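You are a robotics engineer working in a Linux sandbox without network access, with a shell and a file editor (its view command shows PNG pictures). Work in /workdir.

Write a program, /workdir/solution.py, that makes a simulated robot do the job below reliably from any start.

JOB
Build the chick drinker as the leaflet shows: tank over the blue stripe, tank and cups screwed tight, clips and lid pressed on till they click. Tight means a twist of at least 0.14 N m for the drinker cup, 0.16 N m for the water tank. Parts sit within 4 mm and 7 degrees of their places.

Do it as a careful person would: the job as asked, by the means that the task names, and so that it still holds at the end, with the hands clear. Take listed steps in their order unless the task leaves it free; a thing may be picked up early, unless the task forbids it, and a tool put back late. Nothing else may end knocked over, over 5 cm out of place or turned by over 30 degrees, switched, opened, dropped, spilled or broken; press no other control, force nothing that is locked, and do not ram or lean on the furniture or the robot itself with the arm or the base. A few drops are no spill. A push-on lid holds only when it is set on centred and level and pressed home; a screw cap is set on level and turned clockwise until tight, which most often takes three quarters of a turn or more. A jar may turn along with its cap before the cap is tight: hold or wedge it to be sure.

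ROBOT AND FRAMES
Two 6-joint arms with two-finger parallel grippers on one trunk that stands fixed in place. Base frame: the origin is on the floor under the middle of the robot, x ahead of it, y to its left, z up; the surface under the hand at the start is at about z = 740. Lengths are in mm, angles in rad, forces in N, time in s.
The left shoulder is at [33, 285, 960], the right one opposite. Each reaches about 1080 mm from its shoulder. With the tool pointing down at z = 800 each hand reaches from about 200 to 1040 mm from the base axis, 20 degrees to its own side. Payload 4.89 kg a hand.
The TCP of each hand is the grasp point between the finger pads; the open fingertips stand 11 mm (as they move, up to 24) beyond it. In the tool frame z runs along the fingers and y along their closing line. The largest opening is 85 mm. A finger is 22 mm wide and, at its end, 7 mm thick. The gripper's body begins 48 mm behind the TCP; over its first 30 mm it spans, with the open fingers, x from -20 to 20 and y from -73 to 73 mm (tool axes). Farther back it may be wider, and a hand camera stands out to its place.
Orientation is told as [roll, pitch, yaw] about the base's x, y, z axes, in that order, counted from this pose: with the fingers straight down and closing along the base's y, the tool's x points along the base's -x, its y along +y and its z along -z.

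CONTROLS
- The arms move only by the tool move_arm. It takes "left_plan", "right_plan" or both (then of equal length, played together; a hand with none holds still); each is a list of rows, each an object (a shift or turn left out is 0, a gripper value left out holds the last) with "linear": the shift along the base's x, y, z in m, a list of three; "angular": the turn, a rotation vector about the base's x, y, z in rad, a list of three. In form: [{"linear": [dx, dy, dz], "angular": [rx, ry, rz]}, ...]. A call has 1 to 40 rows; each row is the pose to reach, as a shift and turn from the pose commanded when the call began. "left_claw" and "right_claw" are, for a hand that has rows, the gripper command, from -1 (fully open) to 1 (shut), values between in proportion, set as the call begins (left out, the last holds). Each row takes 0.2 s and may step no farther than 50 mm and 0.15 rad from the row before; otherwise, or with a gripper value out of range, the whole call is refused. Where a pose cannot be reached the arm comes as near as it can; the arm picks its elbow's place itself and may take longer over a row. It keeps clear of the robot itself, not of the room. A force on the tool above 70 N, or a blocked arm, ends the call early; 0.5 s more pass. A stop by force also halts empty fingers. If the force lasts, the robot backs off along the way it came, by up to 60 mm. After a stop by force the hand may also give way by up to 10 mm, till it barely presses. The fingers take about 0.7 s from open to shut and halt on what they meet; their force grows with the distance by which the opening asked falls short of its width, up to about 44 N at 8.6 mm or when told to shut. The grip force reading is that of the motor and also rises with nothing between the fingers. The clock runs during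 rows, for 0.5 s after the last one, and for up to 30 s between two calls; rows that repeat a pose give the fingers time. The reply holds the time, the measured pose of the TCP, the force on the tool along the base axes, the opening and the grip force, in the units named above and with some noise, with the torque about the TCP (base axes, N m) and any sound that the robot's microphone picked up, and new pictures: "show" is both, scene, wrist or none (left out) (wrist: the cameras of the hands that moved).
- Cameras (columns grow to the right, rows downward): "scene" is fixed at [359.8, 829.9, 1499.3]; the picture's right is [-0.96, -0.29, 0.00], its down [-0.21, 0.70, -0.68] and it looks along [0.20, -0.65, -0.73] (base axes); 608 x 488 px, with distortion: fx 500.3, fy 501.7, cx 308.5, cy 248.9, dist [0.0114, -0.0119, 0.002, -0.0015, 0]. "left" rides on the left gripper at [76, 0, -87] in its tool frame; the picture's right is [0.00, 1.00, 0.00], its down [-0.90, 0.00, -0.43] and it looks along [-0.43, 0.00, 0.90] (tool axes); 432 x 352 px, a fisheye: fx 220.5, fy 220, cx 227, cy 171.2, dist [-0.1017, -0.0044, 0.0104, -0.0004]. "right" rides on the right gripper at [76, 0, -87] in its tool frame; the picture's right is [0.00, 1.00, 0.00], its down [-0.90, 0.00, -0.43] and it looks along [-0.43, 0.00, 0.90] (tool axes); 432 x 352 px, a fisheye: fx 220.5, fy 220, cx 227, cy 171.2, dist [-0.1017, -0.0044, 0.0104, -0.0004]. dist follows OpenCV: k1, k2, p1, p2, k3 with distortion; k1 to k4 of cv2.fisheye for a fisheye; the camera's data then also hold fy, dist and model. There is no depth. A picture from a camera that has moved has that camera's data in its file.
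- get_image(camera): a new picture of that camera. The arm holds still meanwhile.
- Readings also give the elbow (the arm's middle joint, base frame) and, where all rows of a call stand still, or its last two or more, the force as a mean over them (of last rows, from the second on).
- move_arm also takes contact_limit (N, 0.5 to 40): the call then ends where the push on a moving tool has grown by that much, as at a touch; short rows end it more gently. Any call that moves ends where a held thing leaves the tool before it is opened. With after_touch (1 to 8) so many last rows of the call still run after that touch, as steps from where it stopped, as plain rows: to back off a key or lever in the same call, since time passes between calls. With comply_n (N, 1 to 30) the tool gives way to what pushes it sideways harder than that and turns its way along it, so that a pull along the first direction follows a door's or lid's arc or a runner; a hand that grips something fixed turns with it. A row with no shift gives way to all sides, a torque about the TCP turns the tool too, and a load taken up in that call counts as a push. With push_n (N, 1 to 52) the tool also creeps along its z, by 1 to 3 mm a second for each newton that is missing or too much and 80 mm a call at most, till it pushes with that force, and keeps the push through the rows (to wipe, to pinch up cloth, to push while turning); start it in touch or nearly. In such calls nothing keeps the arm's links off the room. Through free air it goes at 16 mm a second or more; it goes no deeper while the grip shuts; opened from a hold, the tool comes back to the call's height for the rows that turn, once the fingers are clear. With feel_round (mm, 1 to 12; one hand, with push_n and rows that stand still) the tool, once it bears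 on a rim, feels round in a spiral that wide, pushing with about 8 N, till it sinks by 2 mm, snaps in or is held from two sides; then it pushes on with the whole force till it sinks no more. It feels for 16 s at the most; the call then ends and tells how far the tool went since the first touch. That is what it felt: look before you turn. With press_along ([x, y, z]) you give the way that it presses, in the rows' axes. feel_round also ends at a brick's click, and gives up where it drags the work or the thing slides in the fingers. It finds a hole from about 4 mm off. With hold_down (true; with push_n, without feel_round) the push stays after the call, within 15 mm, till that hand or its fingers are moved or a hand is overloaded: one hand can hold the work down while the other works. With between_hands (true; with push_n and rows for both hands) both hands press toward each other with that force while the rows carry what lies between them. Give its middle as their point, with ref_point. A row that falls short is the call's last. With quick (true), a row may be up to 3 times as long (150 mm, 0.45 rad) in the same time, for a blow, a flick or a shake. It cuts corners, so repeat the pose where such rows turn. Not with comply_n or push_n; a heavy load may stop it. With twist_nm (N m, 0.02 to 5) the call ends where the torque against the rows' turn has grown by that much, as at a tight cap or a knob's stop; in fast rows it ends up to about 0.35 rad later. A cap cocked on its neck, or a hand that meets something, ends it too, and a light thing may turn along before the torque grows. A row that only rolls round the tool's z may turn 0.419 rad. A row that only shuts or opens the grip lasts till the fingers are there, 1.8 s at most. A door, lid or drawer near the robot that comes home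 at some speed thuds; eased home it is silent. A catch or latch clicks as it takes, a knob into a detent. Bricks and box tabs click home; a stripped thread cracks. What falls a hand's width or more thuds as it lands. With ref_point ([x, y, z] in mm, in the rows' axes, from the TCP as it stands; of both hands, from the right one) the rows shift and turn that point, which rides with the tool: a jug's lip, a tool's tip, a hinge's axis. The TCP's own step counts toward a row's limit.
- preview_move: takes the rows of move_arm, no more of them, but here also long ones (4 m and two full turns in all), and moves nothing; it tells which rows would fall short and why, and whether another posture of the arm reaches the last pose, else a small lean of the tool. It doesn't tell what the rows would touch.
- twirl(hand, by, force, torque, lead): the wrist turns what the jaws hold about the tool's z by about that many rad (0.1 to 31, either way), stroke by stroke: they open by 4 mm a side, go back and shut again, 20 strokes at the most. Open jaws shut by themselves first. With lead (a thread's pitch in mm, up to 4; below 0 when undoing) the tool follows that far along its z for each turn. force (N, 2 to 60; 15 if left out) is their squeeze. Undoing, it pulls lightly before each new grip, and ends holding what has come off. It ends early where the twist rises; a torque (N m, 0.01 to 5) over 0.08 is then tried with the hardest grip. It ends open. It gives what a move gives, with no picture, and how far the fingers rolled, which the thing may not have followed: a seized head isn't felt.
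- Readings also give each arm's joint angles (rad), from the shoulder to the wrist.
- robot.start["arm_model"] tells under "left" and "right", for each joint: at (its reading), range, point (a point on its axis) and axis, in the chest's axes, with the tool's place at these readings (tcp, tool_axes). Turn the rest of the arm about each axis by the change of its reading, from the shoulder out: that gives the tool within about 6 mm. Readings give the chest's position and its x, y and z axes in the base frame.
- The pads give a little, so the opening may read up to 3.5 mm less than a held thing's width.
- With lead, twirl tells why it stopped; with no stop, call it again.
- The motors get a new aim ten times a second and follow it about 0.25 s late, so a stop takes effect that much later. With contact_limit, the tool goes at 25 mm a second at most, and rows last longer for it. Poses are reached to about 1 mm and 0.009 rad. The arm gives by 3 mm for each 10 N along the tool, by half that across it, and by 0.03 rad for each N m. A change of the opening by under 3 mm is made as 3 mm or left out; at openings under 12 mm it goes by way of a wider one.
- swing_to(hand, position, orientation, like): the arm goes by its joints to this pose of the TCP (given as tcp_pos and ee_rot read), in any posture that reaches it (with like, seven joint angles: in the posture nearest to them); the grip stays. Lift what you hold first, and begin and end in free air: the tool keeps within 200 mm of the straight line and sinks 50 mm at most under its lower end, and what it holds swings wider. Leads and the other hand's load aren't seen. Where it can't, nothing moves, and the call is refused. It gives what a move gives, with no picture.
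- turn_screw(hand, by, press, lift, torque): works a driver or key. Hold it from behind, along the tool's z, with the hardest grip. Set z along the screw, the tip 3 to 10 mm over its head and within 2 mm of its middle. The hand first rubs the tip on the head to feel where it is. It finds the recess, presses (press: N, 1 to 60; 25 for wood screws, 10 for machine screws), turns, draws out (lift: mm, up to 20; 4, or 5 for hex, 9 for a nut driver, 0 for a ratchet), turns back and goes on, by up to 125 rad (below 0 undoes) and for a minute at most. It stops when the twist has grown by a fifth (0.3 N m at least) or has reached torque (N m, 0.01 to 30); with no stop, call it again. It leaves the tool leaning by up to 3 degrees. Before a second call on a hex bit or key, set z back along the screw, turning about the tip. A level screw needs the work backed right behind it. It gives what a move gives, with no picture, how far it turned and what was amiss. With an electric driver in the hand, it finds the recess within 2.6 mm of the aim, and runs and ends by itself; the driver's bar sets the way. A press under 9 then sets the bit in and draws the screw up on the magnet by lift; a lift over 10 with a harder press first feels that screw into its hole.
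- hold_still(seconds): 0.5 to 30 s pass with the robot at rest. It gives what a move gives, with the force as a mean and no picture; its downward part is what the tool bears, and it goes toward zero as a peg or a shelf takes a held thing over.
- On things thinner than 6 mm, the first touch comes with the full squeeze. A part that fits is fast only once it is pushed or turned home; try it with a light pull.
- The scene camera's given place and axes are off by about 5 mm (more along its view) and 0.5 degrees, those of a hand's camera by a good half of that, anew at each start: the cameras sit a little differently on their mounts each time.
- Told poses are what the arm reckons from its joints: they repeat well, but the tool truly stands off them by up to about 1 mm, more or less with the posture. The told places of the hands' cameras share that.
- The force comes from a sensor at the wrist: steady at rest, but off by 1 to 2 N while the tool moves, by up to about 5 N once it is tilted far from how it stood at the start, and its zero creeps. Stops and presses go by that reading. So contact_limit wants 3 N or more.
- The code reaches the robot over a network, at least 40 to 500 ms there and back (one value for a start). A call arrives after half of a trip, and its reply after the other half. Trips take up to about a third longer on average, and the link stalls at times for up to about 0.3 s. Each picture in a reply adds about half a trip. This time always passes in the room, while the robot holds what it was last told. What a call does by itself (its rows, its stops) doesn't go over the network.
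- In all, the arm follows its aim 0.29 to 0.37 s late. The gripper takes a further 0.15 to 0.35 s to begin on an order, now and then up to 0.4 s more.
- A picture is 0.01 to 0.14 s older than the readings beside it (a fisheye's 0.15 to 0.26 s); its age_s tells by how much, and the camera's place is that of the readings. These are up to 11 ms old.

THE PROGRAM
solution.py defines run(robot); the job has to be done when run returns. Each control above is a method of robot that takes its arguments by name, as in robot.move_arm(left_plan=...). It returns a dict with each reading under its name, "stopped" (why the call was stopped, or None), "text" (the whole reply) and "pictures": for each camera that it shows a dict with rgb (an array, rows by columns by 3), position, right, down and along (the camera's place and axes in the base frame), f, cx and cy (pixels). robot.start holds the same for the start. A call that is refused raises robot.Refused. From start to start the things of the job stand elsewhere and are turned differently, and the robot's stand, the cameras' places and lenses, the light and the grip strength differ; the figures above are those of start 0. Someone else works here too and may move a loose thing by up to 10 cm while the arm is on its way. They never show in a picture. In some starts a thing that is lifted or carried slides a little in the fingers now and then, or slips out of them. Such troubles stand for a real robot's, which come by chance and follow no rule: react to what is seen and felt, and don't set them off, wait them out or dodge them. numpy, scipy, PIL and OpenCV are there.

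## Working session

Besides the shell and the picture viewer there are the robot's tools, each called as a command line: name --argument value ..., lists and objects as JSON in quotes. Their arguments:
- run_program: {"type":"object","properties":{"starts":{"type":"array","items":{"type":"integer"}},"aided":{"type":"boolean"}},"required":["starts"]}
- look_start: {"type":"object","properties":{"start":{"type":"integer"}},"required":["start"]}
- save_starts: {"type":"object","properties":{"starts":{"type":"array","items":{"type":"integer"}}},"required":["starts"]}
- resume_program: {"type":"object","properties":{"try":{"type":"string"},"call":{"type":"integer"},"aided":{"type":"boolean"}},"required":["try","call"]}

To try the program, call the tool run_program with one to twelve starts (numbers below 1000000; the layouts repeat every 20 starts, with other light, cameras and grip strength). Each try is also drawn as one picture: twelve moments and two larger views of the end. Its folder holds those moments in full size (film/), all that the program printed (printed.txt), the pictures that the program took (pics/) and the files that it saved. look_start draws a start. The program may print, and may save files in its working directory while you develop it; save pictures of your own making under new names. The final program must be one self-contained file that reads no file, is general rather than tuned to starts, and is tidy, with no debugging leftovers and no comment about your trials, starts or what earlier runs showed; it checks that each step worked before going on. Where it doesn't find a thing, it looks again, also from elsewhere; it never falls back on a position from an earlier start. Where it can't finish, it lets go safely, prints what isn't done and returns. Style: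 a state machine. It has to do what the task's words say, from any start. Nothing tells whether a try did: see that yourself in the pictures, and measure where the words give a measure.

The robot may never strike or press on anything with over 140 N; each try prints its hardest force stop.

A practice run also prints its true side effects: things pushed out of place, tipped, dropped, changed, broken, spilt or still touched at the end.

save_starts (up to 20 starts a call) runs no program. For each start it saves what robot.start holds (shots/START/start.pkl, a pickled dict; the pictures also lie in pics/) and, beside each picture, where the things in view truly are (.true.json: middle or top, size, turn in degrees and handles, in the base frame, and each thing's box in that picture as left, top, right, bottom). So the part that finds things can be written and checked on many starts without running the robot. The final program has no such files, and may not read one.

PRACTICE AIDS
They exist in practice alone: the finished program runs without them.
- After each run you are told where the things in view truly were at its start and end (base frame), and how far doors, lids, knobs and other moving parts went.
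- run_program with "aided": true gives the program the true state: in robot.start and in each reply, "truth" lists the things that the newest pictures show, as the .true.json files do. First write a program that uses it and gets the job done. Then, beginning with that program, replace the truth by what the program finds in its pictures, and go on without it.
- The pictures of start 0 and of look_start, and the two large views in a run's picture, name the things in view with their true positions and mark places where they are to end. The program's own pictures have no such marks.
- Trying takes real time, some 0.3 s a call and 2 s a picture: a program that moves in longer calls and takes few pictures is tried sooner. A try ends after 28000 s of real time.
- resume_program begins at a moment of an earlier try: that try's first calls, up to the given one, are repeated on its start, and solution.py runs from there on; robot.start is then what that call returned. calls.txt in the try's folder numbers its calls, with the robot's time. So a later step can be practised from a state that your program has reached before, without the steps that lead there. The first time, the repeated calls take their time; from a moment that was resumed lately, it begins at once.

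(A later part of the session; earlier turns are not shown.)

```bash
cd /workdir; cat src/d_job.py
```

```text
# --------------------------------------------------------------------------- the state machine

class State(enum.Enum):
    SURVEY = enum.auto()  # look over the table and find the things
    CALIBRATE = enum.auto()  # learn how the hand cameras sit
    PLAN = enum.auto()  # choose the next seat, part, arm and grasp
    SEARCH = enum.auto()  # look again, from elsewhere, for what is missing
    INSPECT = enum.auto()  # see how a part lies that was dropped or has gone astray
    APPROACH = enum.auto()  # measure the part from close by
    GRASP = enum.auto()
    SET_DOWN = enum.auto()  # put the part on the table, to be taken anew
    ALIGN = enum.auto()  # carry the part over its seat and measure both
    INSERT = enum.auto()
    PRESS = enum.auto()  # till it clicks
    SCREW = enum.auto()  # till it is tight
    RELEASE = enum.auto()  # let go, and see that the part sits in its place
    TEND = enum.auto()  # bring a part home again that may have worked loose
    RECOVER = enum.auto()  # get clear after a trouble
    FINISH = enum.auto()  # draw the hands back and report
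    DONE = enum.auto()


class Job:
    """The state machine: each state is the method of its name, which returns the next state."""
    TIGHT = 0.28  # N m
    MOST_TRIES = 10  # for one seat
    MOST_TENDINGS = 3  # of one seat in a row
    MOST_SEARCHES = 4  # in a row
    MOST_TROUBLES = 25

    def __init__(self, robot):
        self.sounds = set()
        self.arms = [Arm(robot, side, self.sounds) for side in ('right', 'left')]
        self.cameras = [arm.camera for arm in self.arms]
        self.world = World()
        self.planner = Planner(self.world, self.arms)
        self.seats = []
        self.seat = self.pick = self.landing = None
        self.views = []
        self.suspects = []  # kinds of missing parts, and places to inspect for them
        self.measured = None  # the part that was measured from where the arm now stands
        self.searches = self.troubles = self.approaches = self.insertions = 0
        self.stood = True  # whether the part in hand stood upright when it was taken
        self.calibrated = False
        self.lead = None  # the place near which missing things are sought first

    def run(self):
        state = State.SURVEY
        while state is not State.DONE:
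            try:
                log(state.name, self.seat and self.seat.part)  #DBG
                state = getattr(self, state.name.lower())()
            except Trouble as trouble:
                log('TROUBLE', trouble)  #DBG
                print(f'{state.name.lower()}: {trouble}')
                self.troubles += 1
                if state in (State.APPROACH, State.GRASP) and not self.arm.load:
                    self.planner.failed.append(self.pick.tool)
                if self.troubles >= self.MOST_TROUBLES:
                    state = State.FINISH
                elif self.arm.dropped and state in (State.INSERT, State.PRESS, State.SCREW):
                    state, self.seat.loose = State.RELEASE, True
                else:
                    state = State.RECOVER

    # Moves that several states share.

    @staticmethod
    def parking(arm):
        """Where an arm waits, out of the other one's way."""
        return tool_pose(440, 580 * arm.sign, TABLE + 320, 0)

    def travel(self, arm, goal, width=None):
        """Takes an arm to the goal by a clear route, after parking the other one."""
        for other in self.arms:
            if other is not arm and norm(other.pose.origin - self.parking(other).origin) > 30:
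                self.follow_route(other, self.parking(other))
        self.arm = arm
        self.follow_route(arm, goal, width)

    def follow_route(self, arm, goal, width=None):
        self.measured = None
        for pose in self.planner.route(arm, goal, max(arm.width, width or 0)):
            arm.move(pose, rest=2 * (pose is goal), width=width)

    def look_from(self, arm, goal, width=None):
        self.travel(arm, goal, width)
        return arm.look()

    def look_round(self, place, rise):
        """Views of a place from several sides, taken at least rise over it."""
        for arm in sorted(self.arms, key=lambda arm: norm(arm.shoulder - place)):
            if len(poses := self.planner.vantages(arm, place, rise)) > 1:
                return [self.look_from(arm, pose, Arm.OPEN) for pose in poses]
        return []

    def let_go(self, arm, host):
        """Leaves the load on the host (None: the table) and draws the hand up off it."""
        thing, arm.load = arm.load, None
        thing.attach(host)
        if arm.width < arm.load_width + Planner.SPREAD:
            arm.set_jaws(arm.load_width + Planner.SPREAD)
        goals = [arm.pose * Frame(-UP * rise) for rise in (Planner.RISE, 55, 42)]
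        arm.move(max(goals, key=lambda goal: min(arm.limb(goal)[0], 0)), 25, 2)

    def heard(self, *sounds):
        """Whether one of these sounds came since it was last asked for."""
        came = self.sounds.intersection(sounds)
        self.sounds -= came
        return bool(came)

    def doubt(self, *parts):
        """Marks the built-in parts of these kinds as ones that may have worked loose."""
        for seat in self.seats:
            seat.loose |= bool(seat.thing) and seat.part in parts

    def measure_load(self, view):
        """Follows a held part that has slid down in the fingers; tells whether it has."""
        return self.world.follow_slide(view, self.arm.load, self.arm.grip_depth)

    def measure_seat(self, view, seat):
        """Measures the stand and the seat's bearer; tells whether the seat is where it was."""
        world, before = self.world, seat.pose.origin
        stand = world.stand
        share = measure([view], stand, world.things, SLIDING * (1, 1, 1, 1, 1, 0.2))
        log('  stand %.2f' % share, stand.pose, seat.pose.origin - before)  #DBG
        if share < 0.45:
            snapshot(self, view, 'lost', stand)  #DBG
            high = self.planner.raised(self.arm, self.arm.pose, self.arm.pose.origin[2] + 110)
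            if not world.locate([view, self.look_from(self.arm, high)], stand):
                raise Trouble('the stand is not where it was')
            return False
        if seat.bearer is not stand:
            adjust([view], [seat.bearer], world.things, SEATED * 0.3, reaches=(1.5, 1.5))
        snapshot(self, view, 'seat', stand)  #DBG
        return norm(seat.pose.origin - before) < 15

    def aim(self, hold):
        """The tool's pose with the part home and at the entry before, and the way between them."""
        place = self.seat.pose * self.landing.turn
        home, way = place * hold.inverse(), place.axes @ self.seat.way
        return home, home.shifted(-way * (self.seat.depth + 5)), way

    def line_up(self, entry):
        """Brings the tool over the entry and down to it; tells whether the way was free."""
        arm = self.arm
        arm.settle(entry.shifted(UP * (arm.pose.origin[2] - entry.origin[2])))
        free = not arm.feel(entry.origin - arm.pose.origin, 5)
        if free:
            arm.settle(entry)
        return free

    def back_out(self, entry):
        """Goes back by way of the entry, up to the height from which the seat was measured."""
        arm = self.arm
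        for height in (max(entry.origin[2], arm.pose.origin[2]), self.landing.lookout.origin[2]):
            arm.move(entry.shifted(UP * (height - entry.origin[2])), 10)

    def snap_in(self):
        """Presses ever harder, up to the seat's limit, and eases off; tells if it clicked."""
        arm = self.arm
        aim = arm.pose.origin[2]
        for _ in range(20):
            if (clicked := self.heard('snap', 'click')) or arm.force[2] > self.seat.snap:
                break
            arm.nudge(-UP * 1.5)
            aim -= 1.5
        arm.nudge(UP * max(0, arm.pose.origin[2] - aim - 1))
        return clicked or self.heard('snap', 'click')

    def check_seat(self, seat):
        """Looks if the seat's part is in its place, also from elsewhere; if not, it is lost."""
        world, part = self.world, seat.thing
        view = self.arm.look()
        snapshot(self, view, 'done', part)  #DBG
        if not world.confirm(view, part):
            if not any(world.confirm(view, part) for view in self.look_round(part.middle, 90)):
                print(f'the {seat.part} is not in its place')
                world.forget(part)
                seat.thing, seat.loose = None, False

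    def overview(self, variant):
        """Views of the whole table; each variant takes them from somewhat different poses."""
        views = []
        shift, turn = 45 * np.sin(2.4 * variant), 0.6 * np.sin(1.7 * variant)
        for arm in self.arms:
            for x, y, yaw, lean in ((520, 420, 0, 0), (730, 400, 0, 0.3), (760, 330, 1.9, 0),
                                    (730, 100, -0.3, 0.3), (520, 70, 0, 0)):
                pose = tool_pose(x - abs(shift), 70 + arm.sign * (y + shift), TABLE + 325,
                                 arm.sign * yaw + turn) * Frame(axes=turned([0, -lean, 0]))
                pose = self.planner.raised(arm, pose, TABLE + 325)
                views.append(self.look_from(arm, pose, Arm.OPEN))
        return views

    # The states.

    def survey(self):
        for arm in self.arms:
            arm.move(self.planner.raised(arm, arm.pose, TABLE + 325))
        self.views = self.overview(self.troubles)
        self.world.find_table(self.views)
        self.lead = (self.world.table.low + self.world.table.high) / 2
        top = TopView(self.views, self.world.window)
        landmarks = [Thing(KINDS[name], pose) for name in ('cup', 'float', 'strainer', 'lid')
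                     for pose in itertools.islice(top.find(KINDS[name]), KINDS[name].count)]
        adjust(self.views, landmarks, landmarks, SLIDING, self.cameras, (6, 4, 3, 2))
        self.world.discover(self.views)
        log('  found', self.world.things, 'missing', [k.name for k in self.world.missing()])  #DBG
        return State.PLAN

    def calibrate(self):
        """Looks at one part from three sides with each hand, and fits the cameras to all views."""
        world, close = self.world, []
        parts = [thing for name in ('stand', 'cup', 'float', 'lid') for thing in world.all(name)]
        for arm in self.arms[::-1]:
            ahead_of_arm = 600, 200 * arm.sign, TABLE
            for part in sorted(parts, key=lambda part: norm(part.middle - ahead_of_arm)):
                x, y, _ = part.middle
                heading = arm.heading(tool_pose(x, y, TABLE, 0))
                poses = [tool_pose(x, y, TABLE + part.kind.bounds.high[2] + 65, heading + roll)
                         * Frame((-ahead, 0, 0)) for roll, ahead in ((2.1, 0), (0, 20), (-2.1, 0))]
                if self.planner.clearance(arm, poses, Arm.OPEN) > 25:
                    close += [self.look_from(arm, pose, Arm.OPEN) for pose in poses]
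                    break
        for view in close:
            world.review(view)
        parts = [thing for thing in world.things if thing.kind.name != 'leaflet']
        adjust(self.views + close, parts, world.things, SLIDING, self.cameras, (4, 3, 2, 1.5, 1.5))
        log('  cameras', [(a.camera.error.origin, 100 * turn_of(a.camera.error.axes)) for a in self.arms])  #DBG
        pickle.dump([(v.camera is self.arms[0].camera, v.lens, v.tool.origin, v.tool.axes, v.width) for v in self.views + close], open('views.pkl', 'wb'))  #DBG
        self.calibrated, self.views, self.searches = True, [], 0
        return State.PLAN

    def plan(self):
        world = self.world
        if not world.table:
            return State.SURVEY
        missing = [kind.name for kind in world.missing()]
        if not missing or world.leads:
            self.searches = 0
        if missing and self.searches < self.MOST_SEARCHES:
            return State.SEARCH
        if 'stand' in missing:
            return State.FINISH
        if not self.calibrated:
            return State.CALIBRATE
        self.seats = self.seats or leaflet_steps(world.stand)
        if self.heard('pop'):
            self.doubt('clip', 'plug', 'lid')
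        loose = [seat for seat in self.seats if seat.loose and seat.tendings < self.MOST_TENDINGS]
        self.seat = next(iter(loose + [seat for seat in self.seats if not seat.thing]), None)
        if loose:
            return State.TEND
        if not self.seat or self.seat.tries >= self.MOST_TRIES:
            return State.FINISH
        self.pick = self.early_fetch() or self.choose_pick(self.seat) or self.clear_way()
        if not self.pick:
            print(f'plan: found no way to take a {self.seat.part} to its place')
            return State.FINISH
        pick = self.pick
        log('  pick', pick.arm.side, pick.thing, pick.grip, pick.tool, 'score %.1f' % pick.score, 'spot', pick.spot)  #DBG
        there = self.arm is pick.arm and self.arm.pose.near(pick.lookout, 12, 0.3)
        return State.GRASP if there and self.measured is pick.thing else State.APPROACH

    def choose_pick(self, seat):
        """A pick for this seat: straight there if possible, else by way of the table."""
        planner, parts = self.planner, self.world.loose(seat.part)
        if self.measured in parts and self.approaches > 1:
            parts = [self.measured]
        place = seat.pose.origin
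        parts.sort(key=lambda part: (part is not self.measured, norm(part.middle - place)))
        deliveries = planner.deliveries(parts[0], seat) if parts else []
        ways = planner.direct, planner.relay, functools.partial(planner.relay, pinching=True)
        return next(filter(None, (way(part, deliveries) for way in ways for part in parts)), None)

    def relay_later_part(self, part):
        seat = next(seat for seat in self.seats if not seat.thing and seat.part == part.kind.name)
        return self.planner.relay(part, self.planner.deliveries(part, seat))

    def clear_way(self):
        """A pick that takes away a later part which bars the present step."""
        world, wanted, barring = self.world, self.world.loose(self.seat.part), []
        places = np.array([self.seat.pose.origin, *(part.middle for part in wanted)])
        gaps = {part: part.distance(places).min() for part in world.loose() if part not in wanted}
        freed = None
        for part in sorted(gaps, key=gaps.get):
            if gaps[part] < 170 and not freed:
                world.things.remove(part)
                barring.insert(0, part)
                freed = self.choose_pick(self.seat)
        world.things += barring
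        return next(filter(None, map(self.relay_later_part, barring)), None) if freed else None

    def early_fetch(self):
        """Before the tank goes on, a pick that brings up a later part which it would bar."""
        if self.seat.part != 'tank':
            return None
        things, pick = self.world.things, None
        for seat in self.seats[self.seats.index(self.seat) + 1:]:
            for part in self.world.loose(seat.part):
                deliveries = self.planner.deliveries(part, seat)
                things.append(Thing(KINDS['tank'], self.seat.pose))
                if not pick and not self.planner.direct(part, deliveries):
                    pick = self.planner.relay(part, deliveries)
                things.pop()
        return pick

    def search(self):
        world = self.world
        leads, world.leads = world.leads, []
        self.searches += 1
        self.lead = np.mean(leads, 0) if leads else self.lead
        if leads and self.calibrated:
            views = self.look_round(np.array([*self.lead[:2], TABLE]), 290)
            window = window_round(self.lead, 400)
        else:
            views, window = self.overview(self.searches), world.window
        for view in views:
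            world.review(view)
        if not self.calibrated:
            world.discover(views)
            return State.PLAN
        self.suspects = [(kind, place) for kind in world.missing() if kind.grips for place in
                         Stray(kind, views, world).places(window, self.lead)[:2 + self.searches]]
        pack(self, views, 'search')  #DBG
        return State.INSPECT

    def inspect(self):
        world = self.world
        self.suspects = [suspect for suspect in self.suspects if suspect[0] in world.missing()]
        if not self.suspects:
            return State.PLAN
        kind, place = self.suspects.pop(0)
        rise = 35 + min(80, norm(kind.bounds.high - kind.middle))
        views = self.look_round(place, max(rise, TABLE + kind.bounds.high[2] + 50 - place[2]))
        pack(self, views, 'inspect', kind, place)  #DBG
        part = world.identify(views, kind, place) if views else None
        for seat in self.seats if part else ():
            if seat.takes(part):
                part.attach(seat.bearer, seat.pose)
                seat.thing, seat.loose = part, bool(seat.pokes or seat.pitch)
        return State.INSPECT

    def approach(self):
        pick = self.pick
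        self.approaches += 1
        if self.approaches % 5 == 0:
            self.seat.tries += 1
        view = self.look_from(pick.arm, pick.lookout, pick.grip.width + Planner.SPREAD)
        if self.world.locate([view], pick.thing):
            self.measured = pick.thing
            self.world.review(view)
        else:
            self.world.forget(pick.thing)
        snapshot(self, view, 'pick', pick.thing)  #DBG
        return State.PLAN

    def grasp(self):
        pick, arm = self.pick, self.arm
        self.approaches = self.insertions = 0
        self.seat.tries += 1
        self.measured = None
        arm.settle(pick.tool * Frame(-UP * 42), pick.grip.width + Planner.SPREAD)
        arm.feel(pick.tool.origin - arm.pose.origin, 8, 5)
        if norm(pick.tool.origin - arm.pose.origin) > 4:
            self.world.forget(pick.thing)
            raise Trouble(f'the fingers met something on the way to the {pick.thing.kind.name}')
        arm.set_jaws(0)
        if not -4 - pick.grip.give < arm.width - pick.grip.width < 4:
            arm.set_jaws(max(arm.width, pick.grip.width) + Planner.SPREAD)
            self.world.forget(pick.thing)
            raise Trouble(f'the jaws did not shut on the {pick.thing.kind.name}')
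        # The jaws centre the part and turn it their way; in the other two directions it stays put.
        miss = pick.tool.inner(arm.pose.origin) * (1, 0, 1)
        self.stood = pick.thing.stands
        pick.thing.attach(arm, arm.pose * pick.hold.shifted(-miss))
        arm.load, arm.load_width, arm.last_held = pick.thing, arm.width, arm.pose.origin
        aside = self.planner.escape(arm)
        if aside.any():
            log('  escape', aside)  #DBG
            arm.move(arm.pose.shifted(aside + 4 * UP), 8)
        arm.move(pick.lookout.shifted(aside), 20)
        return State.SET_DOWN if pick.spot else State.ALIGN

    def set_down(self):
        arm, thing = self.arm, self.arm.load
        planned, self.pick.spot = self.pick.spot, None
        spot = planned or self.planner.spot(arm, thing, thing.offset, arm.width, [])
        if not spot:
            return State.FINISH
        view = self.look_from(arm, (spot * thing.offset.inverse()).shifted(UP * 60))
        self.measure_load(view)
        self.world.review(view)
        snapshot(self, view, 'down', thing)  #DBG
        for above, limit, step in ((10, 6, 5), (-6, 4, 2)):
            if arm.feel(spot.origin + UP * above - thing.pose.origin, limit, step):
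                break
        if thing.pose.origin[2] > spot.origin[2] + 7:
            self.planner.blocked.append(spot)
            raise Trouble(f'the {thing.kind.name} did not come to rest on the table')
        self.let_go(arm, None)
        thing.straighten()
        if not (planned and self.stood and thing.stands):
            self.world.forget(thing)
        return State.PLAN

    def align(self):
        arm, thing = self.arm, self.arm.load
        self.landing = self.planner.landing(arm, thing, thing.offset, arm.width, self.seat)
        if not self.landing or self.insertions >= 4:
            return State.SET_DOWN
        self.insertions += 1
        view = self.look_from(arm, self.landing.lookout)
        if self.measure_load(view) and arm.grip_depth < 6:
            return State.SET_DOWN
        return State.INSERT if self.measure_seat(view, self.seat) else State.ALIGN

    def insert(self):
        arm, seat, thing = self.arm, self.seat, self.arm.load
        home, entry, way = self.aim(thing.offset)

        def short():
            return (home.origin - arm.pose.origin) @ way - seat.proud

        self.heard('snap', 'click')
        found = False
        if self.line_up(entry):
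            if not arm.feel(way * (short() + 1.5), 4, 2):
                arm.feel(way * 8, 3.5, 1)
            log('  short %.1f' % short(), 'aside', home.inner(arm.pose.origin))  #DBG
            found = short() < (6 if seat.pitch else 3.5)
            if not (found or seat.pitch or self.measure_load(arm.look())) and arm.feel_round(way):
                found = short() < 3 + seat.depth / 5
                log('  short %.1f' % short(), 'aside', home.inner(arm.pose.origin))  #DBG
                straight = Frame(thing.pose.origin, (home * thing.offset).axes)
                arm.move(straight * thing.offset.inverse())
        # A thread or a catch may have taken all the same, which a light pull shows.
        if found or (seat.pitch or seat.snap) and arm.feel(-way * 6, 4, 0.5):
            return State.PRESS if seat.snap else State.SCREW if seat.pitch else State.RELEASE
        self.back_out(entry)
        return State.ALIGN

    def press(self):
        if self.snap_in():
            return State.RELEASE
        self.arm.move(self.arm.pose.shifted(UP * 60), 10)
        return State.ALIGN

    def screw(self):
        arm, seat = self.arm, self.seat
        needed, rolled = FULL * seat.proud / seat.pitch, 0.0
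        self.doubt('plug')
        for _ in range(3):
            angle, tight = arm.twirl(max(needed + 4 - rolled, 8), self.TIGHT, seat.pitch)
            rolled += angle
            if tight:
                break
        log('  rolled', rolled, tight)  #DBG
        seat.loose = not (tight and rolled > needed - 5)
        for _ in range(3 * seat.loose):
            arm.twirl(-needed - 4, 2 * self.TIGHT, seat.pitch)
            if arm.width < arm.load_width + 3:
                if arm.feel(UP * 12, 4, 0.5):
                    break
                seat.thing, seat.loose = None, False
                return State.ALIGN
        return State.RELEASE

    def release(self):
        arm, seat, thing = self.arm, self.seat, self.arm.load
        seat.thing = thing
        self.let_go(arm, seat.bearer)
        thing.pose = seat.pose * self.landing.turn
        if seat.loose or not (seat.snap or seat.pitch):
            self.check_seat(seat)
            seat.loose &= bool(seat.pokes or seat.pitch)
        if seat is self.seats[-1]:
            self.doubt('plug')
        return State.PLAN

    def tend(self):
        seat, thing = self.seat, self.seat.thing
        seat.tendings += 1
        deliveries = self.planner.deliveries(thing, seat, seat.pokes)
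        if not deliveries:
            return State.PLAN
        arm, hold, self.landing = max(deliveries, key=lambda delivery: (
            delivery[2].score - 30 * delivery[1].lean + 10 * (delivery[0] is self.arm)))
        width = thing.kind.grips[0].width
        opening, beyond = (0, 9) if seat.pokes else (width + Planner.SPREAD, 0)
        view = self.look_from(arm, self.landing.lookout, opening)
        if not self.measure_seat(view, seat):
            raise Trouble('the stand has moved')
        home, entry, way = self.aim(hold)
        touched = not self.line_up(entry) or arm.feel(way * (seat.depth + beyond), 3.5, 1)
        if seat.pitch and not touched:
            arm.load, arm.load_width, self.insertions = thing, width, 0
            thing.attach(arm, arm.pose * hold)
            return State.SCREW
        if touched and seat.snap and norm(home.origin - arm.pose.origin) < 5:
            self.snap_in()
        seat.loose = not (touched and seat.pokes and norm(home.origin - arm.pose.origin) < 3.5)
        log('  tend', arm.side, 'lean %.2f' % hold.lean, 'short %.1f' % ((home.origin - arm.pose.origin) @ way), home.inner(arm.pose.origin), touched)  #DBG
        self.back_out(entry)
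        if seat.loose:
            arm.move(self.landing.lookout, width=50)
            self.check_seat(seat)
        else:
            seat.tendings = 0
        return State.PLAN

    def recover(self):
        arm, self.measured = self.arm, None
        if arm.dropped:
            log('  dropped', arm.load, 'last held', arm.last_held)  #DBG
            self.world.forget(arm.load)
            self.world.leads.append(arm.last_held)
            arm.load = None
        height = min(arm.pose.origin[2] + Planner.RISE, TABLE + 400)
        arm.move(self.planner.raised(arm, arm.pose, height), 20)
        return State.SET_DOWN if arm.load else State.PLAN

    def finish(self):
        with contextlib.suppress(Trouble):
            arm = self.arm
            if arm.load:
                arm.feel(UP * (TABLE - 10 - arm.load.pose.origin[2]), 4)
                self.let_go(arm, None)
        for arm in sorted(self.arms, key=lambda arm: arm is not self.arm):
            facing = tool_pose(520, 100 + 380 * arm.sign, TABLE + 350, -0.9 * arm.sign)
            with contextlib.suppress(Trouble):
                self.follow_route(arm, facing * Frame(axes=turned([0, -0.6, 0])), Arm.OPEN)
        undone = [seat.part for seat in self.seats if not seat.thing or seat.loose]
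        if undone or not self.seats:
            print(f'Not done: {", ".join(undone) or "everything"}.')
        else:
            print('The drinker is built.')
        return State.DONE


def run(robot):
    Job(robot).run()


def snapshot(job, view, tag, thing):  #DBG
    things = [(t.kind.name, t.pose.origin, t.pose.axes, job.world.things.index(t.host) if t.host in job.world.things else -1 - isinstance(t.host, Arm)) for t in job.world.things]  #DBG
    pickle.dump(dict(pic=view.lens, tool=(view.tool.origin, view.tool.axes), width=view.width, error=(view.camera.error.origin, view.camera.error.axes), tints=view.camera.tints, things=things, truth=Arm.truth, index=job.world.things.index(thing) if thing in job.world.things else None), open('s%03d_%s_%s.pkl' % (Arm.calls, tag, (job.arm.load.kind.name if job.arm.load else thing.kind.name)), 'wb'))  #DBG
    for t in {thing, job.arm.load or thing}:  #DBG
        g = [g for g in Arm.truth if g['name'].split()[-1] == t.kind.name]  #DBG
        if g:  #DBG
            g = min(g, key=lambda g: norm(t.middle - g['centre']))  #DBG
            log('  truth', t, 'off', t.pose.outer((t.kind.bounds.low + t.kind.bounds.high) / 2) - g['centre'], 'yaw', g['yaw'], 'tilt', g['tilt'])  #DBG


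def pack(job, views, tag, kind=None, place=None):  #DBG
    names = [kind.name] if kind else [k.name for k in job.world.missing()]  #DBG
    truth = [g for g in Arm.truth if g['name'].split()[-1] in names and all(norm(t.middle - g['centre']) > 8 for t in job.world.things)]  #DBG
    log('  truths', [(g['name'].split()[-1], g['centre'], g['yaw'], g['tilt']) for g in truth], 'suspects', [(k.name, p) for k, p in job.suspects] if not kind else place)  #DBG
    pickle.dump(dict(views=[dict(pic=v.lens, tool=(v.tool.origin, v.tool.axes), width=v.width, error=(v.camera.error.origin, v.camera.error.axes), tints=v.camera.tints) for v in views], names=names, truth=truth, place=place, lead=job.lead, table=job.world.window, things=[(t.kind.name, t.pose.origin, t.pose.axes) for t in job.world.things]), open('%s%03d.pkl' % (tag, Arm.calls), 'wb'))  #DBG
```

```bash
cd /workdir; cat src/c_arm.py
```

```text
# ------------------------------------------------------------------------------------ the arms

class Arm:
    """One arm with its gripper and camera. Every move is reckoned from the measured pose."""
    OPEN = 85.3
    REACH = 811  # from the shoulder to the first wrist joint, a little short of stretched out
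    CAMERA = np.array([76.35, 0, -86.7])  # its place in the tool frame

    def __init__(self, robot, side, sounds):
        self.robot, self.side, self.sounds = robot, side, sounds
        self.sign = 1 if side == 'left' else -1
        self.shoulder = np.add(robot.start['chest position'], (60, 420 * self.sign, 0))
        self.camera = Camera()
        self.load, self.load_width = None, 0.0
        self.last_held = None  # the last place where the load was surely held
        self.bias = np.zeros(3)  # how the camera's told place differs from the tool's, hereabouts
        self.read(robot.start)

    def read(self, reply):
        axes = Rotation.from_euler('xyz', reply[f'{self.side}_ee_rot']).as_matrix() @ TOOL_DOWN
        self.pose = Frame(reply[f'{self.side}_tcp_pos'] + self.bias, axes)
        self.width = reply[f'{self.side}_gripper_width']
        self.force = np.array(reply[f'{self.side}_wrist_force'])

    def call(self, control, **arguments):
        try:
            reply = getattr(self.robot, control)(**arguments)
        except self.robot.Refused as refusal:
            raise Trouble(f'{control} was refused: {refusal}') from refusal
        self.read(reply)
        for heard in re.findall(r'^heard: (.*)$', reply['text'], re.MULTILINE):
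            self.sounds.update(re.findall(r'\w+', heard))
        extra = [l[:160] for l in reply['text'].split('\n') if not l.startswith(('left_', 'right_', 'chest', 'clock', 'left joints', 'right joints', 'stopped in row', 'stops so far', 'truth'))]  #DBG
        Arm.calls = getattr(Arm, 'calls', 0) + 1  #DBG
        log('    #%d %.0fs %s' % (Arm.calls, reply['clock'], self.side[0]), self.pose, 'w%.1f' % self.width, 'F', self.force, 'T', np.array(reply[self.side + '_wrist_torque']), {k: v for k, v in arguments.items() if 'plan' not in k and 'claw' not in k and k != 'hand'} or '', (reply["stopped"] or "")[:130], *extra)  #DBG
        return reply

    def heading(self, tool):
        """The direction in which the arm points when the tool has this pose."""
        x, y, _ = tool.outer(-242.2 * UP) - self.shoulder
        return np.arctan2(y, x) + self.sign * np.arcsin(min(1.0, 134 / np.hypot(x, y)))

    def roll(self, tool):
        """The last joint's angle, near enough."""
        aside = Frame.upright(0, 0, 0, self.heading(tool)).axes[:, 1] @ tool.axes
        return np.arctan2(-aside[0], aside[1])

    def limb(self, tool):
        """How much reach is to spare at this pose, and balls that cover wrist and forearm."""
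        ahead, aside, _ = Frame.upright(0, 0, 0, self.heading(tool)).axes.T
        axis = np.cross(tool.axes[:, 2], aside)
        wrist = tool.outer(-242.2 * UP) - 100 * axis / norm(axis)
        end = wrist + 127 * self.sign * aside
        out, up = (end - self.shoulder) @ ahead, (end - self.shoulder) @ UP
        length = np.hypot(out, up)
        cosine = (length ** 2 + 425 ** 2 - 392 ** 2) / (2 * 425 * length)
        rise = np.arctan2(up, out) + np.arccos(np.clip(cosine, -1, 1))
        elbow = self.shoulder + 425 * (np.cos(rise) * ahead + np.sin(rise) * UP)
        middles = [wrist, (wrist + end) / 2, *np.linspace(end, elbow, 7)]
        balls = np.c_[middles, [62, 48, 62] + [52] * 6]
        angles = 2.95 - abs(self.roll(tool)), norm(axis) - 0.55
        return min(self.REACH - length, out - 150, 200 * min(angles)), balls

    def sweep(self, start, goal, step):
        """Poses from start to goal, that keep the last joint within its range."""
        ends = []
        for tool in (start, goal):
            yaw = self.heading(tool) + self.roll(tool)
            lean = turn_of(tool_pose(0, 0, 0, yaw).axes.T @ tool.axes)
            ends.append(np.array([*tool.origin, yaw, *lean]))
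        change = ends[1] - ends[0]
        count = int(max(norm(change[:3]) / step, norm(change[3:]) / 0.135)) + 1
        return [tool_pose(*state[:4]) * Frame(axes=turned(state[4:]))
                for state in np.linspace(*ends, count + 1)[1:]]

    def play(self, start, poses, width=None, **options):
        rows = [{'linear': list((pose.origin - start.origin) / 1000),
                 'angular': list(turn_of(pose.axes @ start.axes.T))} for pose in poses]
        if width is not None:
            options[f'{self.side}_claw'] = float(np.clip(1 - 2 * width / self.OPEN, -1, 1))
        return self.call('move_arm', **{f'{self.side}_plan': rows}, **options)

    def move(self, goal, step=45, rest=0, width=None):
        """Goes to the goal through free air, by steps of this length; gently with a load."""
        start = self.pose
        poses = self.sweep(start, goal, min(step, 24) if self.load else step)
        parts = -(-len(poses) // 21)
        for part in np.array_split(np.array(poses), parts):
            resting = [goal] * rest * (part[-1] is poses[-1])
            reply = self.play(start, [*part, *resting], width)
            start = part[-1]
            self.check_load()
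            if reply['stopped']:
                raise Trouble(f'the {self.side} arm was stopped: {reply["stopped"]}')
        if norm(self.pose.origin - goal.origin) > 20:
            raise Trouble(f'the {self.side} arm fell short')

    def settle(self, goal, width=None):
        """Goes to the goal and takes out what error is left."""
        self.move(goal, 25, 1, width)
        if norm(self.pose.origin - goal.origin) > 0.3:
            self.move(goal, 25, 1)

    def feel(self, shift, limit, step=2.5):
        """Shifts the tool slowly till it meets this force; tells whether it did."""
        count = min(38, int(norm(shift) / step) + 1)
        poses = [self.pose.shifted(shift * share) for share in np.linspace(0, 1, count + 1)[1:]]
        touched = self.play(self.pose, poses, contact_limit=limit)['stopped']
        self.check_load()
        return bool(touched)

    def feel_round(self, way):
        """Pushes the load along the way and rubs it round; tells whether it found a hold."""
        reply = self.play(self.pose, [self.pose] * 2, push_n=8, feel_round=3,
                          press_along=way.tolist())
        self.check_load()
        return bool(re.search('sank|snapped|two sides', reply['stopped'] or ''))

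    def nudge(self, shift):
        """Shifts the tool's aim a little, whatever it presses on."""
        self.play(self.pose, [self.pose.shifted(shift)] * 2)

    def twirl(self, angle, torque, pitch):
        """Screws the load on or off; gives the angle rolled and whether it ended tight."""
        reply = self.call('twirl', hand=self.side, by=angle, force=20, torque=torque,
                          lead=np.copysign(pitch, angle))
        rolled = re.search(r'fingers rolled: (-?[\d.]+)', reply['text'])
        return abs(float(rolled[1])) if rolled else 0.0, 'torque' in (reply['stopped'] or '')

    def set_jaws(self, width):
        self.play(self.pose, [self.pose], width)

    @property
    def dropped(self):
        return bool(self.load) and self.width < self.load_width - 6

    @property
    def grip_depth(self):
        """How far the load reaches up between the fingers."""
        top = self.load.pose.outer(self.load.kind.hull)[:, 2].max()
        return top - finger_floor(self.pose, self.width)

    def check_load(self):
        if self.dropped:
            raise Trouble(f'the {self.load.kind.name} has left the fingers')
        self.last_held = self.pose.origin

    def look(self):
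        """Takes a picture, and brings the tool's pose into agreement with the camera's."""
        reply = self.robot.get_image(camera=self.side)
        picture = reply['pictures'][self.side]
        change = picture['position'] - self.pose.outer(self.CAMERA)
        self.bias, self.pose = self.bias + change, self.pose.shifted(change)
        view = View(self.camera, picture, self.pose, self.width)
        Arm.calls = getattr(Arm, 'calls', 0) + 1; Arm.truth = reply.get('truth') or []  #DBG
        log('    #%d picture' % Arm.calls, self.bias)  #DBG
        return view


# ------------------------------------------------------------------------------------ planning

@dataclass(eq=False)
class Seat:
    """Where a part belongs on its host, and how it is brought home.

    It slides home over the last depth mm, and first comes to rest proud mm short of its place.
    """
    part: str
    host: object  # the stand, or the seat of the part that bears this one
    offset: Frame
    depth: float
    proud: float = 0.0
    snap: float = 0.0  # the greatest force with which it may be pressed till it clicks
    pitch: float = 0.0  # that of its thread
    way: tuple = (0, 0, -1)
    pokes: tuple = ()  # the grips by which shut fingers can push it home again
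    thing: Thing = None
    loose: bool = False  # whether the part may have worked loose, or was not felt to be home
    tries: int = 0
    tendings: int = 0  # those in a row that did not help

    @property
    def bearer(self):
        return self.host.thing if isinstance(self.host, Seat) else self.host

    @property
    def pose(self):
        return (self.bearer or self.host).pose * self.offset

    def takes(self, part):
        """Whether the seat is free and a part that was found astray lies in it after all."""
        if self.thing or not self.bearer or part.kind.name != self.part:
            return False
        places = [self.pose * Frame.upright(0, 0, self.proud, turn) for turn in part.kind.turns]
        return any(part.pose.near(place, 4, 0.2) for place in places)


def leaflet_steps(stand):
    """The seats in the order of the leaflet."""
    at = Frame.upright
    pipe = Seat('pipe', stand, at(0, 0, 56), 22)
    pokes = Grip(0, 19), Grip(0, 19, along=5, turn=HALF / 2)
    clips = [Seat('clip', stand, at(x, 0, 64), 15, 1.1, snap=38, pokes=pokes) for x in SADDLES]
    plugs = [Seat('plug', pipe, at(x, 0, -1, yaw), 16, way=(-1, 0, 0), pokes=(Grip(0, 5, 29.5),))
             for x, yaw in ((162, 0), (-162, HALF))]
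    cups = [Seat('cup', pipe, at(x, 0, 22), 7, 4.4, pitch=1.5) for x in BRASS_STUDS[::-1]]
    floats = [Seat('float', cup, at(0, 0, 16), 22) for cup in cups]
    tank = Seat('tank', pipe, at(BLUE_STUD, 0, 22), 9, 5, pitch=1.5)
    strainer = Seat('strainer', tank, at(0, 0, 116), 24)
    lid = Seat('lid', strainer, at(0, 0, 33), 8, 1, snap=26, pokes=(Grip(0, 28),))
    return [pipe, *clips, *plugs, *cups, *floats, tank, strainer, lid]


@dataclass
class Pick:
    """A way to take a thing: by which arm and grip, at which pose of the tool."""
    score: float
    arm: Arm
    thing: Thing
    grip: Grip
    tool: Frame
    lookout: Frame
    spot: Frame = None  # where to set it down, if it cannot go straight to its seat

    @property
    def hold(self):
        """The thing's pose in the tool frame."""
        return self.tool.inverse() * self.thing.pose


@dataclass
class Landing:
    """A way to put a held thing down: its turn at the place, and where to look from before."""
    score: float
    turn: Frame
    lookout: Frame


def best_of(options):
    return max(options, key=lambda option: option.score, default=None)


class Planner:
    """Chooses grasps, places and routes that are within reach and clear of the things."""
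    SPREAD = 14  # how much wider than a part the jaws stand when they take or leave it
    RISE = 68  # how far over a part the hand looks at it
    LEANS = (0.0, 0.12, 0.25, 0.38, 0.5, 0.62, 0.74)

    def __init__(self, world, arms):
        self.world, self.arms = world, arms
        self.blocked = []  # spots on which a part could not be set down
        self.failed = []  # poses of the tool at which a part could not be taken

    def gaps(self, arm, tools, width, skip=(), load=None, extra=()):
        """The gap between arm and things at each of these poses; -inf if one is impossible."""
        limbs = [arm.limb(tool) for tool in tools]
        if min(spare for spare, _ in limbs) < 0:
            return np.full(len(tools), -np.inf)
        hand = np.vstack([finger_balls(round(width)), BODY_BALLS])
        if load:
            kind, hold = load
            hand = np.vstack([hand, np.c_[hold.outer(kind.hull), np.zeros(len(kind.hull))]])
        balls = np.array([np.vstack([np.c_[tool.outer(hand[:, :3]), hand[:, 3]], limb])
                          for tool, (_, limb) in zip(tools, limbs)])
        middles, radii = balls[..., :3], balls[..., 3]
        if (middles[..., 2] - 1.13 * radii)[radii > 0].min() < TABLE + 1:
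            return np.full(len(tools), -np.inf)
        gaps = [(thing.distance(middles) - radii).min(1) for thing in (*self.world.things, *extra)
                if thing not in skip and not thing.held]
        return np.min([np.full(len(tools), 1000), *gaps], 0)

    def clearance(self, *arguments, **options):
        """The least of the gaps."""
        return self.gaps(*arguments, **options).min()

    @staticmethod
    def effort(arm, tool):
        """What counts against a pose: a long turn to it, and an arm or wrist near its limit."""
        return (3 * abs(arm.roll(tool) - arm.roll(arm.pose)) + 8 * max(0, abs(arm.roll(tool)) - 2)
                + 0.15 * max(0, 40 - arm.limb(tool)[0]))

    @staticmethod
    def gripping(grip, turn, pitch, rise):
        """The tool's pose on a part, the middle of the pads this far over the grip's tips."""
        pads = Frame((grip.along, 0, grip.tips + rise), turned(UP * turn) @ turned([0, pitch, 0]))
        tool = tool_pose(0, 0, fingertip(grip.width) - 7, 0)
        return Frame.upright(0, 0, 0, grip.turn) * pads * tool

    def holds(self, kind, grip, lean):
        """The poses that a standing part can have in the tool frame, by this grip and lean."""
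        for turn, pitch in itertools.product((0, HALF) if kind.period else (0,), {lean, -lean}):
            yield self.gripping(grip, turn, pitch, 7 * np.cos(lean) + 11 * np.sin(lean)).inverse()

    def pick(self, arm, thing, grip, tool, least):
        """The pick with the tool at this pose; None unless it leaves more than the least gap."""
        path = [tool * Frame(-UP * back) for back in (0, 20, 45, self.RISE)]
        gap = self.clearance(arm, path, grip.width + self.SPREAD, [thing])
        failures = sum(tool.near(other, 8, 0.4) for other in self.failed)
        if gap <= least or failures >= 2:
            return None
        score = min(gap, 22) - self.effort(arm, tool) - 30 * tool.lean - 15 * failures
        return Pick(score, arm, thing, grip, tool, path[-1])

    def picks(self, arm, thing, grip, hold, least):
        """The ways to take a standing thing with this hold."""
        tools = [thing.pose * Frame.upright(0, 0, 0, turn) * hold.inverse()
                 for turn in ((0,) if thing.kind.period else thing.kind.turns)]
        return [pick for tool in tools if (pick := self.pick(arm, thing, grip, tool, least))]
< truncated lines 311-321 >
...loor = max(thing.lowest, TABLE)
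        if thing.kind.name == 'pipe':
            tools = [roll * self.gripping(grip, turn, 0, 13.5)
                     for roll in quarter_rolls(UP * grip.width / 2) for turn in turns]
        else:
            tools = [self.gripping(grip, turn, pitch, 7)
                     for pitch in np.linspace(-HALF, HALF, 48, endpoint=False) for turn in turns]
        for tool in (thing.pose * tool for tool in tools):
            if tool.lean > 1.15 or abs(tool.axes[2, 1]) > 0.4:
                continue
            back = max(0, floor + 3 - finger_floor(tool, grip.width)) / np.cos(tool.lean)
            tool = tool * Frame(-UP * back)
            if back > 10 or not self.straddles(tool, grip.width, thing):
                continue
            for pick in filter(None, (self.pick(arm, thing, grip, tool, 1) for arm in self.arms)):
                posture = self.posture(thing, pick.hold, grip.width)
                leans = np.array([tool.lean, (posture * pick.hold.inverse()).lean])
                futile = posture.tilt > max(thing.pose.tilt - 0.3, 0.75)
                pick.score += (30 * tool.lean - 10 * leans @ leans - 25 * posture.tilt - 30 * futile
                               - back / 2 - 30 * abs(tool.axes[2, 1]))
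                yield pick

    def pinch(self, thing, pads):
        """The picks with the middle of the pads about here, if the part will not squirt out."""
        steps = (-10, -4, 4, 10), np.arange(4, -27, -6), np.arange(-42, 43)
        x, z, y = np.meshgrid(*steps, indexing='ij')
        inside = thing.distance(pads.outer(np.stack([x, y, z], -1))) < 0
        low, high = y.min(-1, where=inside, initial=99), y.max(-1, where=inside, initial=-99)
        width, chord = high.max() - low.min() + 1, (high - low)[1:3, 1:].max()
        if chord < max(10, (high - low).max() - 2) or width > Arm.OPEN - self.SPREAD:
            return
        tool = pads * Frame((0, (high.max() + low.min()) / 2, 7 - fingertip(width)))
        grip = Grip(width, give=width - 12)
        for arm in self.arms if self.straddles(tool, width, thing) else ():
            if (pick := self.pick(arm, thing, grip, tool, 1)):
                if self.clearance(arm, [tool], chord, [thing]) > 0:
                    pick.score -= (width - chord + norm(pads.origin - thing.middle)) / 2
                    yield pick

    def pinches(self, thing):
        """The ways to nip a part that lies in a tight place, by whatever sides can be reached."""
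        points, options = thing.pose.outer(thing.kind.hull), []
        for lean in (0, 0.35, -0.35, 0.7, -0.7):
            lowest = max(thing.lowest, TABLE) + 10 + 8 * abs(lean)
            heights = {max(lowest, points[:, 2].max() - depth) for depth in (14, 28)}
            for yaw, height in itertools.product(np.arange(0, FULL, FULL / 24), heights):
                upright = tool_pose(*thing.middle[:2], height, yaw)
                reach = min(abs(upright.inner(points)[:, 0]).max(), 60)
                for shift in np.linspace(-0.8, 0.8, 7) * reach:
                    options += self.pinch(thing, upright.nudged([shift, 0, 0, 0, lean, 0]))
        return options

    def posture(self, thing, hold, width):
        """How a part so held is put on a table at the origin.

        It stands, or falls upright, if the hand can lean far enough; else it is laid on its side.
        Held between its top and foot, it is put down as it lies.
        """
        kind, tool = thing.kind, hold.inverse()
        axis, leans, steady = tool.axes[:, 1], (-0.7, 1.15), min(0.5, 13 / kind.bounds.high[2])
        if kind.name == 'pipe' and abs(tool.axes[2, 0]) < 0.01:
            axis, leans, steady = tool.axes[:, 0], both(0.95), 0.7
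        lean = np.arctan2(np.cross(axis, tool.axes[:, 2])[2], -tool.axes[2, 2])
        tilt = lean - np.clip(lean, *leans)
        if abs(tilt) > steady:
            tilt = np.copysign(max(abs(tilt), HALF / 2), tilt)
        pose = Frame(axes=turned(-tilt * axis) if abs(axis[2]) < 0.3 else thing.pose.axes)
        fingers = min(finger_floor(pose * tool, width + more) for more in (0, self.SPREAD))
        return pose.shifted(-UP * min(pose.outer(kind.hull)[:, 2].min(), fingers - 2.4))

    def landing(self, arm, thing, hold, width, seat):
        """The best way to bring a part, so held, to its seat, or to poke it with shut jaws."""
        kind, options = thing.kind, []
        spread, load, least = (self.SPREAD, (kind, hold), 8) if width else (0, None, 3)
        for angle in kind.turns:
            turn = Frame.upright(0, 0, 0, angle)
            place = seat.pose * turn
            tool = place * hold.inverse()
            entry = tool.shifted(-place.axes @ seat.way * (seat.depth + 5))
            gap = self.clearance(arm, [tool, entry], width + spread, [thing, seat.bearer])
            for rise, ahead in itertools.product((62, 42), (40, 20, 0)) if gap > 2 else ():
                above = entry.shifted(UP * (tool.origin[2] + rise - entry.origin[2]))
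                lookout = above.shifted(-ahead * tool.axes[:, 0] * (1, 1, 0))
                if self.clearance(arm, [above, lookout], width, [thing], load) > least:
                    across = abs(tool.axes[:, 1] @ seat.pose.axes[:, 0]) * (not kind.period)
                    score = min(gap, 22) - self.effort(arm, tool) + (rise + ahead) / 5 + 6 * across
                    options.append(Landing(score, turn, lookout))
                    break
        return best_of(options)

    def deliveries(self, thing, seat, pokes=()):
        """Triples of arm, hold and landing by which the part can be brought to its seat, or poked.

        A threaded part must be held upright; others lean far only where nothing else reaches.
        """
        found = []
        for lean in (*self.LEANS, 1.0, 1.2) if pokes else self.LEANS[:1 if seat.pitch else 5]:
            for grip in pokes or thing.kind.grips[:1] if not found or lean < 0.2 else ():
                found += [(arm, hold, landing)
                          for arm in self.arms for hold in self.holds(thing.kind, grip, lean)
                          if (landing := self.landing(arm, thing, hold, grip.width, seat))]
        return found

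    def direct(self, thing, deliveries, least=4):
        """The best pick from which the same arm can bring the thing to its seat."""
        if not thing.stands:
            return None
        options = []
        for arm, hold, landing in sorted(deliveries, key=lambda way: way[1].lean):
            if options and hold.lean > options[0].tool.lean + 0.01:
                break
            for pick in self.picks(arm, thing, thing.kind.grips[0], hold, least):
                pick.score += landing.score / 2
                options.append(pick)
        return best_of(options)

    def any_picks(self, thing):
        """The ways to take a thing by any grip, leaning no more than it needs."""
        if not thing.stands:
            return [pick for grip in thing.kind.grips for pick in self.righting_picks(thing, grip)]
        options = []
        for lean in self.LEANS:
            for arm, grip in itertools.product(self.arms, thing.kind.grips):
                for hold in self.holds(thing.kind, grip, lean):
                    options += self.picks(arm, thing, grip, hold, 1)
            if options and best_of(options).score > 10 - 30 * lean:
                break
        return options

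    def relay(self, thing, deliveries, pinching=False):
        """The best pick of any sort, with a spot from which the thing can go on to its seat."""
        picks = self.pinches if pinching else self.any_picks
        options = sorted(picks(thing) if deliveries else [], key=lambda pick: -pick.score)
        for rank, pick in enumerate(options):
            if sum(better.arm is pick.arm for better in options[:rank]) < 2:
                pick.spot = self.spot(pick.arm, thing, pick.hold, pick.grip.width, deliveries)
                if pick.spot:
                    return pick
        return None

    def free_places(self, thing, arms):
        """Bare places on the table for the thing; near, roomy ones in easy reach first."""
        kind, others = thing.kind, [other for other in self.world.things if other is not thing]
        places = np.array([(x, y, TABLE) for x in range(380, 900, 30)
                           for y in range(-360, 620, 30)])
        gaps = [other.distance(places + 10 * UP) for other in others]
        gaps += [norm(places - spot.origin, axis=1) for spot in self.blocked]
        room = np.min(gaps, 0) - 40 - min(kind.radius, 30) - 0.45 * kind.bounds.high[2]
        places, room = places[room > 0], room[room > 0]
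        reach = [np.min([norm((places - arm.shoulder)[:, :2], axis=1) for arm in choice], 0)
                 for choice in arms]
        cost = (norm(places - thing.pose.origin, axis=1) - 3 * np.minimum(room, 70)
                + 4 * np.maximum(np.max(reach, 0) - 780, 0))
        return (place for place in places[np.argsort(cost)[:150]]
                if self.world.is_bare(place, kind.radius + 30))

    def spot(self, arm, thing, hold, width, deliveries):
        """A pose on the table for the held thing, from which it can go on to its seat.

        A part that is to lie on its side is easiest to right if its top points at the robot.
        """
        kind, posture = thing.kind, self.posture(thing, hold, width)
        deliveries = [way for way in deliveries if way[1].lean < 0.01] or deliveries

        def cost(pose):
            lying = pose * posture
            return self.effort(arm, lying * hold.inverse()) + 25 * lying.axes[0, 2]

        for place in self.free_places(thing, [[arm], [way[0] for way in deliveries] or [arm]]):
            poses = [Frame.upright(*place, yaw) for yaw in np.arange(0, FULL, FULL / 12)]
            for pose in sorted(poses, key=cost):
                tool = pose * posture * hold.inverse()
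                path = [tool.shifted(way * rise) for way in (UP, -tool.axes[:, 2])
                        for rise in (0, 30, self.RISE)]
                if self.clearance(arm, path, width + self.SPREAD, [thing], (kind, hold)) > 20:
                    with thing.imagined(pose):
                        if not deliveries or self.direct(thing, deliveries, 15):
                            return pose * posture
                    if not kind.period:
                        break
        return None

    def vantages(self, arm, place, rise, count=3):
        """Poses, at least rise over a place, from which the camera sees it from several sides."""
        heading, options = arm.heading(tool_pose(*place, 0)), []
        samples = place + 15 * circle(6)
        for roll in np.linspace(-2.6, 2.6, 11):
            tool = tool_pose(*place, heading + roll) * Frame((55, 0, 0))
            poses = (self.raised(arm, tool, place[2] + rise + more) for more in range(0, 240, 40))
            for pose in poses:
                if self.clearance(arm, [pose], Arm.OPEN) > 30:
                    eye = pose.outer(Arm.CAMERA)
                    depths = [thing.depth(eye, samples) for thing in self.world.things]
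                    merit = np.mean(np.min(depths, 0) > 0.93) - norm(eye - place) / 400
                    options.append((merit, (eye - place) / norm(eye - place), pose))
                    break

        def worth(choice):
            spread = min(norm(one[1] - other[1]) for one in choice for other in choice
                         if one is not other)
            return sum(map(first, choice)) + 2 * spread

        choice = max(itertools.combinations(options, count), key=worth, default=options)
        poses = [pose for _, _, pose in choice]
        return poses if arm.roll(arm.pose) < 0 else poses[::-1]

    def escape(self, arm):
        """The sideways shift after which the load can rise without catching on an overhang."""
        def merit(shift):
            path = [arm.pose.shifted(shift) * Frame(-UP * back) for back in range(4, self.RISE, 8)]
            gap = self.clearance(arm, path, arm.width, load=(arm.load.kind, arm.load.offset))
            return min(gap, 8) - norm(shift) / 10

        return max([np.zeros(3), *circle(8) * 12, *circle(8) * 24], key=merit)

    def route(self, arm, goal, width):
        """Poses by which the arm gets to the goal: up, across and down, as low as is clear.

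        It may come close to things only near its ends. If need be it crosses nearer to the robot.
        """
        ends, load = (arm.pose, goal), arm.load and (arm.load.kind, arm.load.offset)
        end_gaps = [self.clearance(arm, [tool], width, load=load) for tool in ends]
        near = [(tool.origin, gap - 3) for tool, gap in zip(ends, end_gaps) if np.isfinite(gap)]
        least = min([0] + [gap - 3 for _, gap in near])
        # The tank is the one loose thing that is tall enough to be moved into the way.
        leeway = Kind('leeway', 0, ROUND, (Drum(115, (0, 130)),), ())
        tanks = [Thing(leeway, tank.pose) for tank in self.world.loose('tank')]

        def wanted(tool):
            return min([30] + [gap + norm(tool.origin - place) / 8 for place, gap in near])

        def room(start, end, extra=()):
            """The least share that is left of the wanted gap."""
            tools = arm.sweep(start, end, 30)
            gaps = self.gaps(arm, tools, width, load=load, extra=extra)
            return min((gap - least) / (wanted(tool) - least) for gap, tool in zip(gaps, tools))

        most, best, lowest = 0.25, None, max(end.origin[2] for end in ends)
        for inward, height in itertools.product((0, 50, 130, 230), np.arange(lowest, 1260, 30)):
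            corners = [self.raised(arm, tool, height, inward) for tool in ends]
            share = min(room(ends[0], corners[0]), room(corners[1], ends[1]))
            if share > most and (share := min(share, room(*corners, tanks))) > most:
                most, best = share, corners
                if share >= 1:
                    break
        log('  route %.2f' % most, inward, best) if inward else 0  #DBG
        if not best:
            raise Trouble(f'the {arm.side} arm has no clear way')
        detour = [corner for corner, end in zip(best, ends) if norm(corner.origin - end.origin) > 3]
        return [*detour, goal]

    @staticmethod
    def raised(arm, tool, height, inward=0):
        """The tool at this height, drawn in as far as its reach needs; upright if drawn in more."""
        tool = tool.shifted(UP * (height - tool.origin[2]))
        way = (arm.shoulder - tool.origin) * (1, 1, 0)
        if inward:
            roll = np.clip(arm.roll(tool), *both(2.8 - inward / 200))
            tool = tool_pose(*tool.origin, arm.heading(tool_pose(*tool.origin, 0)) + roll)
        for _ in range(int(max(norm(way) - 480, 0) / 8)):
            if arm.limb(tool)[0] > inward + 1:
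                break
            tool = tool.shifted(8 * way / norm(way))
        return tool
```

```bash
cd /workdir; ls runs/034_start70 | head -80; ls runs/034_start70/film; ls runs/034_start70/pics | tail -12
```

```text
calls.txt
film
film.png
inspect075.pkl
inspect107.pkl
inspect114.pkl
inspect147.pkl
inspect222.pkl
inspect281.pkl
inspect319.pkl
inspect354.pkl
inspect412.pkl
inspect470.pkl
inspect526.pkl
inspect689.pkl
inspect771.pkl
inspect835.pkl
inspect867.pkl
inspect892.pkl
log.txt
pics
printed.txt
s048_pick_pipe.pkl
s078_pick_pipe.pkl
s089_down_pipe.pkl
s119_pick_pipe.pkl
s127_down_pipe.pkl
s150_pick_pipe.pkl
s158_seat_pipe.pkl
s171_seat_pipe.pkl
s178_seat_pipe.pkl
s189_done_pipe.pkl
s192_pick_clip.pkl
s194_pick_clip.pkl
s225_pick_clip.pkl
s233_seat_clip.pkl
s253_pick_clip.pkl
s261_down_clip.pkl
s286_pick_clip.pkl
s295_down_clip.pkl
s323_pick_clip.pkl
s332_down_clip.pkl
s359_pick_clip.pkl
s366_seat_clip.pkl
s384_pick_plug.pkl
s386_pick_plug.pkl
s415_pick_plug.pkl
s423_seat_plug.pkl
s432_done_plug.pkl
s435_pick_plug.pkl
s444_seat_plug.pkl
s448_done_plug.pkl
s473_pick_plug.pkl
s482_seat_plug.pkl
s491_done_plug.pkl
s496_pick_cup.pkl
s531_pick_cup.pkl
s539_seat_cup.pkl
s551_seat_stand.pkl
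s563_seat_stand.pkl
s574_pick_cup.pkl
s582_seat_cup.pkl
s594_seat_stand.pkl
s605_seat_stand.pkl
s615_pick_cup.pkl
s624_seat_cup.pkl
s636_seat_stand.pkl
s648_seat_stand.pkl
s660_pick_float.pkl
s694_pick_float.pkl
s699_pick_float.pkl
s707_seat_float.pkl
s717_done_float.pkl
s722_pick_float.pkl
s731_seat_float.pkl
s741_done_float.pkl
s746_pick_float.pkl
s753_down_float.pkl
s774_pick_float.pkl
s782_seat_float.pkl
00_0s.png
01_41s.png
02_128s.png
03_203s.png
04_325s.png
05_466s.png
06_722s.png
07_998s.png
08_1288s.png
09_1570s.png
10_1932s.png
11_2164s.png
941_left.json
941_left.png
943_left.json
943_left.png
945_left.json
945_left.png
948_left.json
948_left.png
950_left.json
950_left.png
953_left.json
953_left.png
```

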